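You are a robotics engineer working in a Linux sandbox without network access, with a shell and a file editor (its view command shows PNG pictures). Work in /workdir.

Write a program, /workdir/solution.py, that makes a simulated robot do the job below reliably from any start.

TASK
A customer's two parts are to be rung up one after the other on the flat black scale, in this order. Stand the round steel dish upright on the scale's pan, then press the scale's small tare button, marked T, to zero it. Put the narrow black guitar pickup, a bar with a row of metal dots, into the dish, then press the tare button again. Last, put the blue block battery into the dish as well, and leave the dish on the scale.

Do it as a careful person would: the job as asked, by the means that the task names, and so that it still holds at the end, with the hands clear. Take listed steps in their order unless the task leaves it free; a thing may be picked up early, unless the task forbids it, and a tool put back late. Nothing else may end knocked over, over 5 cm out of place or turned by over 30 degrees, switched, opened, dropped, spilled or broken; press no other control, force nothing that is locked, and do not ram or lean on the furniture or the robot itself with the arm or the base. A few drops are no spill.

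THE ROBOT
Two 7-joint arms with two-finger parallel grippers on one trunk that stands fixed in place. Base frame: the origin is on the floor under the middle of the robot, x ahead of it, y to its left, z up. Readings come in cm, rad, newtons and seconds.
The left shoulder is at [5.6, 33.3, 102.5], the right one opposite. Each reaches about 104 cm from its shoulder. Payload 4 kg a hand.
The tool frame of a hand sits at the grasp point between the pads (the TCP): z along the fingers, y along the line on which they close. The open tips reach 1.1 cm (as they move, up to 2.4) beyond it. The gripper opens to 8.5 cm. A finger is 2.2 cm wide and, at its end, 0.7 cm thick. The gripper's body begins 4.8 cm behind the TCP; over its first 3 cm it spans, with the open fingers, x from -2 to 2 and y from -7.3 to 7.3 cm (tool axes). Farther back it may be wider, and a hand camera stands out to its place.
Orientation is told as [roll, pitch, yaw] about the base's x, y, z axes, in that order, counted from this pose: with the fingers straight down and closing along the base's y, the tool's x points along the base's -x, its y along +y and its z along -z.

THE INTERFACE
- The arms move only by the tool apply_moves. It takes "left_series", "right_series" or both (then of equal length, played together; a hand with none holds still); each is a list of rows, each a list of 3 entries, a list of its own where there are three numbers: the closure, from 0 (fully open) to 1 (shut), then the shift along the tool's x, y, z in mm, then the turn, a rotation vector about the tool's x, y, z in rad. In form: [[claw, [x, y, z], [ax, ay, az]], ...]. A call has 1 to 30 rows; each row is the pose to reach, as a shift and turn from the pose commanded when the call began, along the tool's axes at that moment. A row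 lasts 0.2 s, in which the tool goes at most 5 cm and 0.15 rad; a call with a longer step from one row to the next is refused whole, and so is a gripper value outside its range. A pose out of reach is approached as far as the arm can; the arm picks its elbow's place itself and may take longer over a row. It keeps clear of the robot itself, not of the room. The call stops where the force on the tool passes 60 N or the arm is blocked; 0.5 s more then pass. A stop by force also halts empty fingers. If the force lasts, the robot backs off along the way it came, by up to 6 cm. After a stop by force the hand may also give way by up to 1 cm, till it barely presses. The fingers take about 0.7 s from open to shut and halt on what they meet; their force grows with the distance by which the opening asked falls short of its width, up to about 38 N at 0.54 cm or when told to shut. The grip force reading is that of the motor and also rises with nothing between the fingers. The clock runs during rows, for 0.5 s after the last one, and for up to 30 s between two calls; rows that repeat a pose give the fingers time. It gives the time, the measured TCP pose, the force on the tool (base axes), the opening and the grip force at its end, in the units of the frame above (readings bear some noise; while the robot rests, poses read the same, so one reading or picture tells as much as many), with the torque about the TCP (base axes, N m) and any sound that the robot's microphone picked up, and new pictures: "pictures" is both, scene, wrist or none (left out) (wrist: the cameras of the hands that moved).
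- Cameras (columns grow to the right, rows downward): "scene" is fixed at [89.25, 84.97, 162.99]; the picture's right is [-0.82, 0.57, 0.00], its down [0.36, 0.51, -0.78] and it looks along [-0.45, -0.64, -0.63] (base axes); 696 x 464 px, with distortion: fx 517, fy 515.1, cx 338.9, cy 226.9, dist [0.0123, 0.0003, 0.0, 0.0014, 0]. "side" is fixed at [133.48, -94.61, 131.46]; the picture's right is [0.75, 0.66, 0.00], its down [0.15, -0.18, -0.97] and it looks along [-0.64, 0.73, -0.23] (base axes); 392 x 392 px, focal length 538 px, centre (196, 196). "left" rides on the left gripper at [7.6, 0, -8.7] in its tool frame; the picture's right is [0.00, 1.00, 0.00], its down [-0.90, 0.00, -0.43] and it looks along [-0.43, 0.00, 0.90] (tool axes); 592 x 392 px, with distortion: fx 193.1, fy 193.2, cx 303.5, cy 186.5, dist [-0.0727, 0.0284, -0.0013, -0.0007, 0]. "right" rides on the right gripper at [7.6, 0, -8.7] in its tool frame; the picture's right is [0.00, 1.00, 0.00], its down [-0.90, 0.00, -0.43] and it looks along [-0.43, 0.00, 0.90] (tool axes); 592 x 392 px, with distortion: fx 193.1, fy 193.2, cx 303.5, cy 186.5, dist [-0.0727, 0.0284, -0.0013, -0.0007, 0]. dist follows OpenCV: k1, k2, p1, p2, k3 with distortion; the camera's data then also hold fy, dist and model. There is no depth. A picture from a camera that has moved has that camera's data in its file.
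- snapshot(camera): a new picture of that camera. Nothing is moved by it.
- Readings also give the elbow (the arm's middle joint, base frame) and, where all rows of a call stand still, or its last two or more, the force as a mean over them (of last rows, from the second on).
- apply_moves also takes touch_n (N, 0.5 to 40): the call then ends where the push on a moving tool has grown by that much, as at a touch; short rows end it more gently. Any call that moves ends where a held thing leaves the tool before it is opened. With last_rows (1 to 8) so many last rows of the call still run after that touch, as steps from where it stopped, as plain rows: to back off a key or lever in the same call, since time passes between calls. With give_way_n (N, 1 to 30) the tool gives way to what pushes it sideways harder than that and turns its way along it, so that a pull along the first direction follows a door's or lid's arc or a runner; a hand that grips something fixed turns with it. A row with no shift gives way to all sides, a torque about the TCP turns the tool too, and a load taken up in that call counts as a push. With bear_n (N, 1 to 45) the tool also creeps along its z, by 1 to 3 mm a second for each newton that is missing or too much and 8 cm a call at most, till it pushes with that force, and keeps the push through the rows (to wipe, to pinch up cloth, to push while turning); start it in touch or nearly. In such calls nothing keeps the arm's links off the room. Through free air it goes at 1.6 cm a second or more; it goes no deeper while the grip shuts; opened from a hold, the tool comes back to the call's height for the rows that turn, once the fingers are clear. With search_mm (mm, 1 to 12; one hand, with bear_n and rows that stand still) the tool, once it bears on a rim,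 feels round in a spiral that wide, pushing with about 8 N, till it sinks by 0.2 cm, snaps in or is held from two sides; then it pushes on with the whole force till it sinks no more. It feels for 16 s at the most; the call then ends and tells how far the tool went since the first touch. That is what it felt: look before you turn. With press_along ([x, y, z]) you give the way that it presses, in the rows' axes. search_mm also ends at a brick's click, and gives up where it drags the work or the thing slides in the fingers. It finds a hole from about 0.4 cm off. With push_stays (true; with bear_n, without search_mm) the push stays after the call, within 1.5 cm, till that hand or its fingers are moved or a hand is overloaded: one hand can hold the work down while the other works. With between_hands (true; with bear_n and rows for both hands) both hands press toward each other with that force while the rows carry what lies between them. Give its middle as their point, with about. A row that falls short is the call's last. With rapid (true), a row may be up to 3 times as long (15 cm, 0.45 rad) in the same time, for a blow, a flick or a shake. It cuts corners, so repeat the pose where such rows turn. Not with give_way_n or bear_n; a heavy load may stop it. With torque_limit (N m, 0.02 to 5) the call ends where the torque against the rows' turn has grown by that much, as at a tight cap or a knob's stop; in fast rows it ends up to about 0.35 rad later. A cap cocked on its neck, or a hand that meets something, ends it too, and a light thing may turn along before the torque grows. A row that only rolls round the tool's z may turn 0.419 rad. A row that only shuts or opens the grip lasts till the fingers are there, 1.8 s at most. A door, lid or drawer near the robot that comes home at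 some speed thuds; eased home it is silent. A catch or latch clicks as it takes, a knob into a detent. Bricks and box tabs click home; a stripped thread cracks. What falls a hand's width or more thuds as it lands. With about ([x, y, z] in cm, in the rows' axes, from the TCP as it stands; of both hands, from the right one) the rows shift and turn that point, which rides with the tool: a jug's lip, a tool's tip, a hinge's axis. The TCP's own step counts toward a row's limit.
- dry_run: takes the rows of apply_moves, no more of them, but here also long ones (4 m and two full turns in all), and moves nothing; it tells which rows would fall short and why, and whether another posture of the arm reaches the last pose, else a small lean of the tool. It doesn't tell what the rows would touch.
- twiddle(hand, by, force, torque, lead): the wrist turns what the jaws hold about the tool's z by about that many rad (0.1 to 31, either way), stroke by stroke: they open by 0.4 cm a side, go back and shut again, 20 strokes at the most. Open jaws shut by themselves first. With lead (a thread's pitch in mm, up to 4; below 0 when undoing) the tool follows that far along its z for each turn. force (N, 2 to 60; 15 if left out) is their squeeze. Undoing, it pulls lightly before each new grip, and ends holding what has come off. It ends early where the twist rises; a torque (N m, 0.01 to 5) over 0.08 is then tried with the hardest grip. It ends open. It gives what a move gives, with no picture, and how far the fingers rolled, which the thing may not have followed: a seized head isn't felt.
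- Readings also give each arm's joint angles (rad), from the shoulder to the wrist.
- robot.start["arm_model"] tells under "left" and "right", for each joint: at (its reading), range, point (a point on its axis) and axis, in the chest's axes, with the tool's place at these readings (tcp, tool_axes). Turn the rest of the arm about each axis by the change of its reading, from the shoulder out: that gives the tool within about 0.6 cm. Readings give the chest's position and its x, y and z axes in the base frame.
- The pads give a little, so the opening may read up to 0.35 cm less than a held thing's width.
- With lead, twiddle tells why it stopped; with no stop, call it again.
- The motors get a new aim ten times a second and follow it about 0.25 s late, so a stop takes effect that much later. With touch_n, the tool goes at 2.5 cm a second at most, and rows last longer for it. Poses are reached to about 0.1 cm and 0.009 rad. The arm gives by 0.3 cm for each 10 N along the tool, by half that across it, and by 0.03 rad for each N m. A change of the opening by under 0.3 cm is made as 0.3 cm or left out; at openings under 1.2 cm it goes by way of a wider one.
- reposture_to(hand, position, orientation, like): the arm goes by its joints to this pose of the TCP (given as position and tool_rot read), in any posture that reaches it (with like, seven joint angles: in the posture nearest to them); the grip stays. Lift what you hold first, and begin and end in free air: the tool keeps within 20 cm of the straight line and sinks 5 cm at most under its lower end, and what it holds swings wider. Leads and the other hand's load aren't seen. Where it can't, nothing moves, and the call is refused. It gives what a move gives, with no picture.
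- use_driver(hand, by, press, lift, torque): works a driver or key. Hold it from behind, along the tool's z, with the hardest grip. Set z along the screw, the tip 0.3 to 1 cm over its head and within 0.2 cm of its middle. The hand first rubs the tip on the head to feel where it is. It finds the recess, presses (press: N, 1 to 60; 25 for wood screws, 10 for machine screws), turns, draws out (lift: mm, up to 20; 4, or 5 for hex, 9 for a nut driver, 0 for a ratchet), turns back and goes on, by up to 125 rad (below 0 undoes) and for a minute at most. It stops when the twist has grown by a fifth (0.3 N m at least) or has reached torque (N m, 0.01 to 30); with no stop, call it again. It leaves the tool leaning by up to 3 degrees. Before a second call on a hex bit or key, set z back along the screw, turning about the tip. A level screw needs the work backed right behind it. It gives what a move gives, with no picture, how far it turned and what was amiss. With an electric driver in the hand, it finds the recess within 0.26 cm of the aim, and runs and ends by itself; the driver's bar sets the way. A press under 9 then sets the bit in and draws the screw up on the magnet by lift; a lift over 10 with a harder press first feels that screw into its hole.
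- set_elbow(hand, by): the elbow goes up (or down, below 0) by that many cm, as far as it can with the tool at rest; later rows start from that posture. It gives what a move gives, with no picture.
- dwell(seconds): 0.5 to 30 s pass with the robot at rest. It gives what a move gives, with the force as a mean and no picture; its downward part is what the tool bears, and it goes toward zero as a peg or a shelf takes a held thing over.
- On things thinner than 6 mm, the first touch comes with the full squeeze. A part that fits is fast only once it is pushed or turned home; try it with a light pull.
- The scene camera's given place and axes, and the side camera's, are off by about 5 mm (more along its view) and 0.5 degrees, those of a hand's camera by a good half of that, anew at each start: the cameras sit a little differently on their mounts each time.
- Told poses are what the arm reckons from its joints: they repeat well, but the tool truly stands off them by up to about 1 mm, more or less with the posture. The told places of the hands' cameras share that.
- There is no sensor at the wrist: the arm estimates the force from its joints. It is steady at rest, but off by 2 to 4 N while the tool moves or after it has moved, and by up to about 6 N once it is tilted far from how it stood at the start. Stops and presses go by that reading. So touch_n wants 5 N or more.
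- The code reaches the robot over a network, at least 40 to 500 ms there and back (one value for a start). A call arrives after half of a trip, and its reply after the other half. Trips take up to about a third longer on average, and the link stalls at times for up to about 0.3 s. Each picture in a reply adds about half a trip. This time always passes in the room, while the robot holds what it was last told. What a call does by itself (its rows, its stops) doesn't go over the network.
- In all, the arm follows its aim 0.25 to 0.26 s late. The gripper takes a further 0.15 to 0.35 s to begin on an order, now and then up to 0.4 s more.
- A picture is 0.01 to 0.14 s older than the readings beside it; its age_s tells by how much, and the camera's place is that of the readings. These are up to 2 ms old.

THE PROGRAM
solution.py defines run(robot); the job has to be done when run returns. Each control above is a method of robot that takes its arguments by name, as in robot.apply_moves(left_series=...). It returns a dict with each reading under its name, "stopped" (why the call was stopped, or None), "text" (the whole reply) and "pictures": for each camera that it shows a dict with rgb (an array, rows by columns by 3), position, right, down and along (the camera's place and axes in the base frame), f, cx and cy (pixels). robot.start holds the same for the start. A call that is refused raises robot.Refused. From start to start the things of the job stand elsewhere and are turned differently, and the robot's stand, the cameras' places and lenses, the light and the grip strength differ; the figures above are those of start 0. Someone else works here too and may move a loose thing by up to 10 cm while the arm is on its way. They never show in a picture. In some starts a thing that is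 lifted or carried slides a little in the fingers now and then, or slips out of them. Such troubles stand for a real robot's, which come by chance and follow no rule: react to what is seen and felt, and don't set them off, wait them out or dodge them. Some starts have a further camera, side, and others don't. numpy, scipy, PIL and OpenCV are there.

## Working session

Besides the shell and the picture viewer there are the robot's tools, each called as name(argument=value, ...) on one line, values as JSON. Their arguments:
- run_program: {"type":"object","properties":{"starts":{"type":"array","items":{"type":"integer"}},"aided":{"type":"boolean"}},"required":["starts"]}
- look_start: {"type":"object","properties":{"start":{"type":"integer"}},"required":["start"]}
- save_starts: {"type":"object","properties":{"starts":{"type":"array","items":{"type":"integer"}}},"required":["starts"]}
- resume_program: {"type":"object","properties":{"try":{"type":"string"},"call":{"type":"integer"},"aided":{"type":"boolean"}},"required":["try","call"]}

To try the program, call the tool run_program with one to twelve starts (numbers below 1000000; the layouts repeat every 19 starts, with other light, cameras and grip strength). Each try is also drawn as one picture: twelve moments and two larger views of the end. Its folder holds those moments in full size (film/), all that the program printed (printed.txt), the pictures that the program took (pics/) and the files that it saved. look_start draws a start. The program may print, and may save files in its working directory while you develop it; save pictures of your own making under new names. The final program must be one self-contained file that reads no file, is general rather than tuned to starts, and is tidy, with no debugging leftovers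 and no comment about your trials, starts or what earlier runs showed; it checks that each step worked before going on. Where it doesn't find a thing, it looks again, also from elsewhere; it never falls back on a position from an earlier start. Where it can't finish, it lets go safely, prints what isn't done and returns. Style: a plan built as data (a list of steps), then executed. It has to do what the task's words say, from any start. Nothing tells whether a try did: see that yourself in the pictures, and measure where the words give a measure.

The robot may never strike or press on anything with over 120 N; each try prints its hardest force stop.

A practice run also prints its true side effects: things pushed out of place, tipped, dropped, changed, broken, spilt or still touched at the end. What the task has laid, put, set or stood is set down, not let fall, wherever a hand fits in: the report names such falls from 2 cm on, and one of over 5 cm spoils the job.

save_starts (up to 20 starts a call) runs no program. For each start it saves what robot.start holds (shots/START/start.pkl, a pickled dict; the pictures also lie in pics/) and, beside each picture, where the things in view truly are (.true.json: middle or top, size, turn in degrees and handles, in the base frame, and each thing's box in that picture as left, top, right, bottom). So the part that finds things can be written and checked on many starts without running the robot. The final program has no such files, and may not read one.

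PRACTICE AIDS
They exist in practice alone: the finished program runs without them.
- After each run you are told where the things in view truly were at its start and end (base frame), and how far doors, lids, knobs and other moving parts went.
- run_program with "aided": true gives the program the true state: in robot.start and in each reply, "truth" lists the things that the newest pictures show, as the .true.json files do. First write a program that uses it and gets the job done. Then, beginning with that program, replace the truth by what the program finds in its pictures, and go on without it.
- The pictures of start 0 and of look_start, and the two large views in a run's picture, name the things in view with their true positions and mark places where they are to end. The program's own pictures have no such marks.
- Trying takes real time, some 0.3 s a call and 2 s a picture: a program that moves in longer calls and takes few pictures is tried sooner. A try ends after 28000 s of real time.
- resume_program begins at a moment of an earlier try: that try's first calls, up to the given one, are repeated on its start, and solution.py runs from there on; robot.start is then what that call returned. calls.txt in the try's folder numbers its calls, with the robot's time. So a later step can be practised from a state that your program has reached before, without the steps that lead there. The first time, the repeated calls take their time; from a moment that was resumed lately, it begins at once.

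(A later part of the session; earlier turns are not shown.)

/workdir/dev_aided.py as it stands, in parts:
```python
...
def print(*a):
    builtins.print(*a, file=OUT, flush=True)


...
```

run_program(starts=[10,11,12,13,14,15,16,17,18], aided=true)

```text
start 10: the program ran to its end; ended at 141 s after 86 calls; force stops 0; side effects: none; picture: runs/007_start10/film.png
truly, at the start (base frame, cm): steel parts dish middle [70.2, 45.8, 92.2], turned 31.0 degrees; kitchen scale pan top [74.8, 0.0, 91.9], turned -90.0 degrees; kitchen scale tare button middle [64.4, -5.5, 92.0], slid to -0.0 (shut 0.0, open 0.2); spare guitar pickup middle [79.8, -27.5, 90.9], turned 141.0 degrees; block battery middle [66.9, -30.5, 92.5], turned -55.0 degrees; kitchen scale middle [73.0, 0.0, 91.0], turned -90.0 degrees
truly, at the end (base frame, cm): steel parts dish middle [74.6, -0.2, 94.0], turned -8.0 degrees; kitchen scale pan top [74.8, 0.0, 91.9], turned -90.0 degrees; kitchen scale tare button middle [64.4, -5.5, 92.0], slid to -0.0 (shut 0.0, open 0.2); spare guitar pickup middle [73.5, 2.0, 94.1], turned -154.0 degrees; block battery middle [75.6, -2.3, 95.7], turned 25.0 degrees
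truly, parts that move: kitchen scale tare button slides from 0 (shut) to 2 (open) mm: -0 at the start, -0 to 1.5 on the way, -0 at the end; white jig wire turns from -8 (shut) to 22 (open) degrees: 12 at the start, 12 to 12 on the way, 12 at the end

start 11: the program ran to its end; ended at 152 s after 80 calls; force stops 0; side effects: none; picture: runs/007_start11/film.png
truly, at the start (base frame, cm): steel parts dish middle [68.3, 35.4, 92.2], turned -140.0 degrees; kitchen scale pan top [74.8, 0.0, 91.9], turned -90.0 degrees; kitchen scale tare button middle [64.4, -5.5, 92.0], slid to -0.0 (shut 0.0, open 0.2); spare guitar pickup middle [64.4, -31.2, 90.9], turned 20.0 degrees; block battery middle [82.7, -41.0, 92.5], turned -9.0 degrees; kitchen scale middle [73.0, 0.0, 91.0], turned -90.0 degrees
truly, at the end (base frame, cm): steel parts dish middle [74.8, 0.0, 94.0], turned -167.0 degrees; kitchen scale pan top [74.8, 0.0, 91.9], turned -90.0 degrees; kitchen scale tare button middle [64.4, -5.5, 92.0], slid to -0.0 (shut 0.0, open 0.2); spare guitar pickup middle [73.8, 2.2, 94.1], turned 25.0 degrees; block battery middle [75.9, -2.2, 95.7], turned 25.0 degrees
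truly, parts that move: kitchen scale tare button slides from 0 (shut) to 2 (open) mm: -0 at the start, -0 to 1.4 on the way, -0 at the end; white jig wire turns from -8 (shut) to 22 (open) degrees: 12 at the start, 12 to 12 on the way, 12 at the end

start 12: the program ran to its end; ended at 120 s after 79 calls; force stops 0; side effects: none; picture: runs/007_start12/film.png
truly, at the start (base frame, cm): steel parts dish middle [64.9, 24.4, 92.2], turned 9.0 degrees; kitchen scale pan top [69.8, -5.0, 91.9], turned -90.0 degrees; kitchen scale tare button middle [59.4, -10.5, 92.0], slid to -0.0 (shut 0.0, open 0.2); spare guitar pickup middle [59.5, -44.2, 90.9], turned -84.0 degrees; block battery middle [62.7, -37.3, 92.5], turned 177.0 degrees
truly, at the end (base frame, cm): steel parts dish middle [69.6, -5.3, 94.0], turned -17.0 degrees; kitchen scale pan top [69.8, -5.0, 91.9], turned -90.0 degrees; kitchen scale tare button middle [59.4, -10.5, 92.0], slid to -0.0 (shut 0.0, open 0.2); spare guitar pickup middle [68.6, -3.0, 94.1], turned 24.0 degrees; block battery middle [70.5, -7.6, 95.7], turned -156.0 degrees; kitchen scale middle [68.0, -5.0, 91.0], turned -90.0 degrees; loose guitar neck middle [82.4, 46.5, 91.2], turned -89.0 degrees
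truly, parts that move: kitchen scale tare button slides from 0 (shut) to 2 (open) mm: -0 at the start, -0 to 1.6 on the way, -0 at the end; white jig wire turns from -8 (shut) to 22 (open) degrees: 12 at the start, 12 to 12 on the way, 12 at the end

start 13: the program ran to its end; ended at 127 s after 84 calls; force stops 0; side effects: none; picture: runs/007_start13/film.png
truly, at the start (base frame, cm): steel parts dish middle [64.3, 44.9, 92.2], turned 5.0 degrees; kitchen scale pan top [69.8, 5.0, 91.9], turned -90.0 degrees; kitchen scale tare button middle [59.4, -0.5, 92.0], slid to -0.0 (shut 0.0, open 0.2); spare guitar pickup middle [75.8, -22.2, 90.9], turned -135.0 degrees; block battery middle [76.0, -8.2, 92.5], turned -139.0 degrees; kitchen scale middle [68.0, 5.0, 91.0], turned -90.0 degrees
truly, at the end (base frame, cm): steel parts dish middle [69.6, 4.8, 94.0], turned -30.0 degrees; kitchen scale pan top [69.8, 5.0, 91.9], turned -90.0 degrees; kitchen scale tare button middle [59.4, -0.5, 92.0], slid to -0.0 (shut 0.0, open 0.2); spare guitar pickup middle [68.4, 6.9, 94.1], turned -150.0 degrees; block battery middle [70.8, 2.7, 95.7], turned -149.0 degrees; kitchen scale middle [68.0, 5.0, 91.0], turned -90.0 degrees; loose guitar neck middle [82.4, 56.5, 91.2], turned -89.0 degrees
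truly, parts that move: kitchen scale tare button slides from 0 (shut) to 2 (open) mm: -0 at the start, -0 to 1.4 on the way, -0 at the end; white jig wire turns from -8 (shut) to 22 (open) degrees: 12 at the start, 12 to 12 on the way, 12 at the end; red pliers handle turns from 0 (shut) to 32 (open) degrees: -0 at the start, -0 to -0 on the way, -0 at the end

start 14: the program ran to its end; ended at 144 s after 80 calls; force stops 0; side effects: none; picture: runs/007_start14/film.png
truly, at the start (base frame, cm): steel parts dish middle [62.0, 41.1, 92.2], turned 158.0 degrees; kitchen scale pan top [69.8, 0.0, 91.9], turned -90.0 degrees; kitchen scale tare button middle [59.4, -5.5, 92.0], slid to -0.0 (shut 0.0, open 0.2); spare guitar pickup middle [73.2, -14.5, 90.9], turned -68.0 degrees; block battery middle [57.5, -41.0, 92.5], turned -149.0 degrees; kitchen scale middle [68.0, 0.0, 91.0], turned -90.0 degrees
truly, at the end (base frame, cm): steel parts dish middle [69.7, -0.2, 94.0], turned 119.0 degrees; kitchen scale pan top [69.8, 0.0, 91.9], turned -90.0 degrees; kitchen scale tare button middle [59.4, -5.5, 92.0], slid to -0.0 (shut 0.0, open 0.2); spare guitar pickup middle [68.6, 2.0, 94.1], turned 27.0 degrees; block battery middle [70.7, -2.3, 95.7], turned -153.0 degrees; loose guitar neck middle [82.4, 51.5, 91.2], turned -89.0 degrees; kitchen scale middle [68.0, 0.0, 91.0], turned -90.0 degrees
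truly, parts that move: kitchen scale tare button slides from 0 (shut) to 2 (open) mm: -0 at the start, -0 to 1.5 on the way, -0 at the end; white jig wire turns from -8 (shut) to 22 (open) degrees: 12 at the start, 12 to 12 on the way, 12 at the end

start 15: the program ran to its end; ended at 148 s after 111 calls; force stops 0; side effects: none; picture: runs/007_start15/film.png
truly, at the start (base frame, cm): steel parts dish middle [63.9, 42.2, 92.2], turned 51.0 degrees; kitchen scale pan top [69.8, 0.0, 91.9], turned -90.0 degrees; kitchen scale tare button middle [59.4, -5.5, 92.0], slid to -0.0 (shut 0.0, open 0.2); spare guitar pickup middle [58.5, -33.5, 90.9], turned 8.0 degrees; block battery middle [65.8, -41.6, 92.5], turned -124.0 degrees; kitchen scale middle [68.0, 0.0, 91.0], turned -90.0 degrees
truly, at the end (base frame, cm): steel parts dish middle [69.6, -0.4, 94.0], turned 11.0 degrees; kitchen scale pan top [69.8, 0.0, 91.9], turned -90.0 degrees; kitchen scale tare button middle [59.4, -5.5, 92.0], slid to -0.0 (shut 0.0, open 0.2); spare guitar pickup middle [68.5, 1.8, 94.1], turned 27.0 degrees; block battery middle [70.7, -2.6, 95.7], turned -153.0 degrees; loose guitar neck middle [82.4, 51.5, 91.2], turned -89.0 degrees; kitchen scale middle [68.0, 0.0, 91.0], turned -90.0 degrees
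truly, parts that move: kitchen scale tare button slides from 0 (shut) to 2 (open) mm: -0 at the start, -0 to 1.5 on the way, -0 at the end; white jig wire turns from -8 (shut) to 22 (open) degrees: 12 at the start, 12 to 12 on the way, 12 at the end

start 16: the program ran to its end; ended at 141 s after 79 calls; force stops 0; side effects: none; picture: runs/007_start16/film.png
truly, at the start (base frame, cm): steel parts dish middle [63.0, 28.6, 92.2], turned 94.0 degrees; kitchen scale pan top [69.8, 0.0, 91.9], turned -90.0 degrees; kitchen scale tare button middle [59.4, -5.5, 92.0], slid to -0.0 (shut 0.0, open 0.2); spare guitar pickup middle [72.6, -38.3, 90.9], turned -84.0 degrees; block battery middle [63.4, -47.1, 92.5], turned 134.0 degrees; kitchen scale middle [68.0, 0.0, 91.0], turned -90.0 degrees
truly, at the end (base frame, cm): steel parts dish middle [69.8, -0.2, 94.0], turned 69.0 degrees; kitchen scale pan top [69.8, 0.0, 91.9], turned -90.0 degrees; kitchen scale tare button middle [59.4, -5.5, 92.0], slid to -0.0 (shut 0.0, open 0.2); spare guitar pickup middle [68.7, 2.0, 94.1], turned 28.0 degrees; block battery middle [70.8, -2.3, 95.7], turned -153.0 degrees; loose guitar neck middle [82.4, 51.5, 91.2], turned -89.0 degrees; kitchen scale middle [68.0, 0.0, 91.0], turned -90.0 degrees
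truly, parts that move: kitchen scale tare button slides from 0 (shut) to 2 (open) mm: -0 at the start, -0 to 1.5 on the way, -0 at the end; white jig wire turns from -8 (shut) to 22 (open) degrees: 12 at the start, 12 to 12 on the way, 12 at the end

start 17: the program ran to its end; ended at 148 s after 83 calls; force stops 0; side effects: none; picture: runs/007_start17/film.png
truly, at the start (base frame, cm): steel parts dish middle [54.8, 13.3, 92.2], turned -2.0 degrees; kitchen scale pan top [64.8, -5.0, 91.9], turned -90.0 degrees; kitchen scale tare button middle [54.4, -10.5, 92.0], slid to -0.0 (shut 0.0, open 0.2); spare guitar pickup middle [62.8, -47.6, 90.9], turned -18.0 degrees; block battery middle [51.5, -39.0, 92.5], turned 20.0 degrees; kitchen scale middle [63.0, -5.0, 91.0], turned -90.0 degrees
truly, at the end (base frame, cm): steel parts dish middle [64.9, -4.8, 94.0], turned -20.0 degrees; kitchen scale pan top [64.8, -5.0, 91.9], turned -90.0 degrees; kitchen scale tare button middle [54.4, -10.5, 92.0], slid to -0.0 (shut 0.0, open 0.2); spare guitar pickup middle [63.9, -2.7, 94.1], turned 25.0 degrees; block battery middle [66.0, -7.0, 95.7], turned 26.0 degrees; kitchen scale middle [63.0, -5.0, 91.0], turned -90.0 degrees; loose guitar neck middle [77.4, 46.5, 91.2], turned -89.0 degrees; sanding block middle [83.0, -25.0, 91.6], turned -18.0 degrees; felt wax dauber middle [82.0, -10.0, 93.1], turned -90.0 degrees; white jig wire middle [84.9, 21.3, 92.0], turned to 12.0 degrees (shut -8.0, open 22.0)
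truly, parts that move: kitchen scale tare button slides from 0 (shut) to 2 (open) mm: -0 at the start, -0 to 1.5 on the way, -0 at the end; white jig wire turns from -8 (shut) to 22 (open) degrees: 12 at the start, 12 to 12 on the way, 12 at the end

start 18: the program ran to its end; ended at 149 s after 85 calls; force stops 0; side effects: none; picture: runs/007_start18/film.png
truly, at the start (base frame, cm): steel parts dish middle [63.0, 52.2, 92.2], turned -27.0 degrees; kitchen scale pan top [69.8, 5.0, 91.9], turned -90.0 degrees; kitchen scale tare button middle [59.4, -0.5, 92.0], slid to -0.0 (shut 0.0, open 0.2); spare guitar pickup middle [67.0, -20.2, 90.9], turned 88.0 degrees; block battery middle [55.5, -22.5, 92.5], turned 15.0 degrees; kitchen scale middle [68.0, 5.0, 91.0], turned -90.0 degrees
truly, at the end (base frame, cm): steel parts dish middle [69.8, 5.2, 94.0], turned -68.0 degrees; kitchen scale pan top [69.8, 5.0, 91.9], turned -90.0 degrees; kitchen scale tare button middle [59.4, -0.5, 92.0], slid to -0.0 (shut 0.0, open 0.2); spare guitar pickup middle [68.5, 7.2, 94.1], turned 31.0 degrees; block battery middle [71.0, 3.1, 95.7], turned 31.0 degrees; kitchen scale middle [68.0, 5.0, 91.0], turned -90.0 degrees; loose guitar neck middle [82.4, 56.5, 91.2], turned -89.0 degrees
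truly, parts that move: kitchen scale tare button slides from 0 (shut) to 2 (open) mm: -0 at the start, -0 to 1.4 on the way, -0 at the end; white jig wire turns from -8 (shut) to 22 (open) degrees: 12 at the start, 12 to 12 on the way, 12 at the end
```

```bash
cd /workdir; for r in runs/007_*; do echo $r; grep -E '^(EVENT|HEARD t)' $r/dbg.txt | cut -c1-250; done; du -sh runs; df -h . | tail -1
```

```text
runs/007_start10
EVENT moved at grasp [ 79.8 -27.5  90.9] [ 79.  -18.2  90.9]
runs/007_start11
runs/007_start12
runs/007_start13
EVENT moved at hover [64.3 44.9 92.2] [70.8 43.5 92.2]
runs/007_start14
runs/007_start15
EVENT moved at grasp [ 58.5 -33.5  90.9] [ 66.2 -29.5  90.9]
EVENT stopped in row 4 (right hand): the held thing left the tool; the commanded pose is now the measured one {'name': 'spare guitar pickup', 'centre': [66.1, -29.4, 90.9], 'size': [8.4, 2.2, 1.6], 'yaw': 1.0, 'tilt': 0, 'foot_top_z': [90.1, 91.7]}
EVENT stopped in row 5 (right hand): the held thing left the tool; the commanded pose is now the measured one {'name': 'spare guitar pickup', 'centre': [66.4, -23.8, 90.9], 'size': [8.4, 2.2, 1.6], 'yaw': 7.0, 'tilt': 0, 'foot_top_z': [90.1, 91.7]}
runs/007_start16
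runs/007_start17
EVENT moved at hover [54.8 13.3 92.2] [61.1 17.9 92.2]
runs/007_start18
EVENT moved at hover [ 67.  -20.2  90.9] [ 61.7 -20.3  90.9]
866M	runs
/dev/vda        252G  2.3G   79G   3% /
```

```bash
cd /workdir; mkdir -p dev; mv dev_*.py dev_lib.txt dev/; cat > dev/data.py <<'E'
import pickle, glob, numpy as np
NAMES={'dish':'steel parts dish','pan':'kitchen scale pan','button':'kitchen scale tare button','pickup':'spare guitar pickup','battery':'block battery'}
def runs(pat=('runs/005_*','runs/006_*','runs/007_*')):
    return [r for p in pat for r in sorted(glob.glob('/workdir/'+p), key=lambda s:(s.split('/')[-1][:3],int(s.split('start')[-1])))]
def load(r):
    known={}
    for i,(tag,cam,pic,truth,last) in enumerate(pickle.load(open(r+'/log.pkl','rb'))):
        now={t['name']:t for t in truth or []}
        known.update(now)
        yield i,tag,cam,pic,{k:known.get(n) for k,n in NAMES.items()},last,{k:(n in now) for k,n in NAMES.items()}
E
cat > dev/cam0.py <<'E'
import numpy as np, cv2
class View:
    def __init__(s,p):
        s.rgb=p['rgb']; s.c=np.array(p['position'],float); s.A=np.array([p['right'],p['down'],p['along']],float)
        s.f=np.array([p['f'],p.get('fy',p['f'])]); s.o=np.array([p['cx'],p['cy']]); s.d=np.array(p.get('dist',np.zeros(5)))
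    def project(s,P):
        q=(np.asarray(P,float)-s.c)@s.A.T
        z=np.maximum(q[...,2],1e-3); x=q[...,0]/z; y=q[...,1]/z
        k1,k2,p1,p2,k3=s.d; r=x*x+y*y; g=1+r*(k1+r*(k2+r*k3))
        return np.stack([x*g+2*p1*x*y+p2*(r+2*x*x), y*g+p1*(r+2*y*y)+2*p2*x*y],-1)*s.f+s.o
    def top(s,c,hx,hy,res):
        X,Y=np.meshgrid(c[0]-np.arange(-hx,hx,res)-res/2,c[1]-np.arange(-hy,hy,res)-res/2,indexing='ij')
        uv=s.project(np.stack([X,Y,np.full_like(X,c[2])],-1)).astype(np.float32)
        return cv2.remap(s.rgb,uv[...,0],uv[...,1],cv2.INTER_CUBIC)
E
cat > dev/t1.py <<'E'
import sys; sys.path.insert(0,'dev')
from data import *; from cam0 import *
ims=[];ds=[]
for r in runs():
    for i,tag,cam,pic,T,last,vis in load(r):
        v=View(pic)
        if tag=='scale':
            c=np.array(T['pan']['top'])-[1.8,0,0]
            im=v.top(c,13,10,0.1)[:,:,::-1].copy()
            cv2.rectangle(im,(15,20),(184,239),(0,255,0),1); cv2.circle(im,(155,216),1,(0,0,255),-1)
            ims.append(im)
ims.append(ims[0]*0); ims.append(ims[0]*0)
cv2.imwrite('view/a.png',np.vstack([np.hstack(ims[k:k+7]) for k in range(0,21,7)]))
E
python3 dev/t1.py
```

```text
(no output)
```

View /workdir/view/a.png

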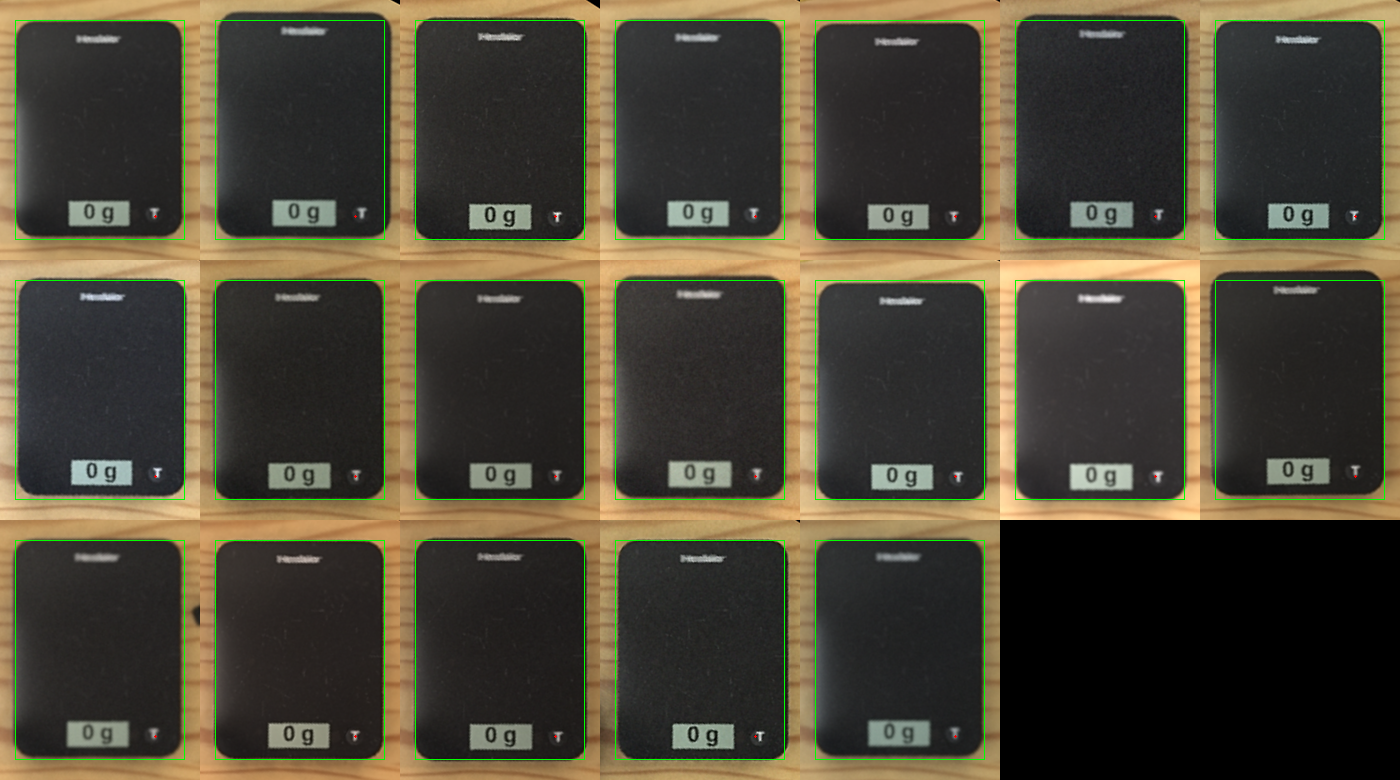

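```bash
cd /workdir; cat > dev/t2.py <<'E'
import sys; sys.path.insert(0,'dev')
from data import *; from cam0 import *
np.set_printoptions(precision=2,suppress=True,linewidth=200)
def lr(a): a=a.reshape(-1,3).astype(float); return np.log((a[:,0]+12)/(a[:,2]+12))
for r in runs():
    out=''
    for i,tag,cam,pic,T,last,vis in load(r):
        v=View(pic)
        if tag=='survey' and cam=='right':
            w=v.top(np.array([68,-30,90.1]),10,15,0.2); l=lr(w)
            s=v.top(np.array(T['pan']['top']),6,6,0.2)
            out+=f"R wood {np.median(w.reshape(-1,3),0)} {np.percentile(l,[5,50,95])} scale {np.median(s.reshape(-1,3),0)} {np.percentile(lr(s),[5,50,95])}"
        if tag=='dish' and 'dish' not in out:
            s=v.top(np.array(T['dish']['centre'])+[0,0,2.1],4.8,4.8,0.2); out+=f" dish {np.percentile(lr(s),[5,50,95])}"
        if tag=='look block battery' and 'bat' not in out:
            s=v.top(np.array(T['battery']['centre'])+[0,0,2.1],0.8,0.8,0.1); out+=f" bat {np.percentile(lr(s),[5,50])}"
    print(r[-7:],out)
ims=[]
for r in runs()[1:19:2]:
    for i,tag,cam,pic,T,last,vis in load(r):
        if tag=='survey' and cam=='left': ims.append(pic['rgb'][:260,:,::-1])
for r in runs()[2:19:3]:
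    for i,tag,cam,pic,T,last,vis in load(r):
        if tag=='survey' and cam=='right': ims.append(pic['rgb'][:260,:,::-1])
cv2.imwrite('view/a.png',np.vstack([np.hstack(ims[k:k+3]) for k in range(0,15,3)]))
E
python3 dev/t2.py
```

```text
_start0 R wood [169. 133.  84.] [0.52 0.63 0.78] scale [44. 42. 40.] [0.04 0.08 0.12] dish [-0.    0.    0.05] bat [-0.68 -0.44]
_start1 R wood [174. 143.  94.] [0.46 0.56 0.69] scale [44. 44. 44.] [-0.04  0.    0.04] dish [-0.02  0.    0.04] bat [-0.76 -0.38]
_start2 R wood [176. 137.  86.] [0.41 0.64 0.81] scale [44. 41. 38.] [0.05 0.1  0.15] dish [-0.    0.05  0.11] bat [-0.68 -0.49]
_start3 R wood [188. 158. 106.] [0.44 0.53 0.7 ] scale [55. 57. 58.] [-0.04 -0.03  0.  ] dish [-0.02  0.    0.03] bat [-0.76 -0.64]
_start4 R wood [134. 109.  74.] [0.42 0.52 0.66] scale [33. 33. 34.] [-0.07 -0.02  0.02] dish [-0.    0.    0.07] bat [-0.7  -0.55]
_start5 R wood [164. 131.  87.] [0.48 0.57 0.72] scale [43. 42. 42.] [0.   0.02 0.06] dish [-0.05 -0.02  0.  ] bat [-0.71 -0.51]
_start6 R wood [180. 148.  97.] [0.43 0.56 0.72] scale [46. 46. 46.] [-0.02  0.01  0.04] dish [-0.06 -0.02  0.  ] bat [-0.74 -0.59]
_start7 R wood [175. 146. 106.] [0.36 0.46 0.61] scale [44. 45. 48.] [-0.13 -0.08 -0.03] dish [-0.08  0.    0.  ] bat [-0.88 -0.61]
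_start8 R wood [137. 105.  62.] [0.59 0.7  0.85] scale [33. 30. 28.] [0.06 0.12 0.19] dish [-0.05 -0.04  0.12] bat [-0.59 -0.29]
_start9 R wood [155. 125.  80.] [0.5  0.59 0.73] scale [38. 38. 37.] [0.   0.02 0.06] dish [-0.01 -0.    0.13] bat [-0.59 -0.47]
start10 R wood [166. 135.  85.] [0.51 0.61 0.75] scale [47. 47. 44.] [0.04 0.06 0.08] dish [0.   0.02 0.08] bat [-0.67 -0.42]
start11 R wood [229. 169. 106.] [0.6  0.71 0.85] scale [69. 62. 57.] [0.14 0.17 0.2 ] dish [-0.03 -0.02  0.02] bat [-0.63 -0.33]
start12 R wood [208. 166. 115.] [0.43 0.54 0.67] scale [57.5 55.  56. ] [0.01 0.03 0.05] dish [-0.    0.    0.08] bat [-0.69 -0.47]
start13 R wood [156. 128.  84.] [0.46 0.55 0.7 ] scale [42. 42. 41.] [-0.02  0.    0.04] dish [0.07 0.08 0.09] bat [-0.67 -0.45]
start14 R wood [196. 153.  98.] [0.53 0.63 0.78] scale [51. 48. 46.] [0.06 0.08 0.1 ] dish [0.   0.   0.12] bat [-0.67 -0.41]
start15 R wood [179. 142.  97.] [0.43 0.55 0.69] scale [45. 44. 45.] [-0.02  0.    0.02] dish [0.02 0.03 0.19] bat [-0.76 -0.52]
start16 R wood [206. 162. 106.] [0.51 0.6  0.76] scale [54. 51. 50.] [0.03 0.06 0.09] dish [0.02 0.08 0.13] bat [-0.74 -0.49]
start17 R wood [174. 141.  91.] [0.52 0.59 0.74] scale [42. 41. 40.] [0.   0.04 0.09] dish [-0.02  0.06  0.13] bat [-0.7  -0.42]
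start18 R wood [167. 139.  91.] [0.44 0.55 0.71] scale [43. 44. 44.] [-0.05  0.    0.04] dish [-0.05 -0.04 -0.03] bat [-0.72 -0.49]
```

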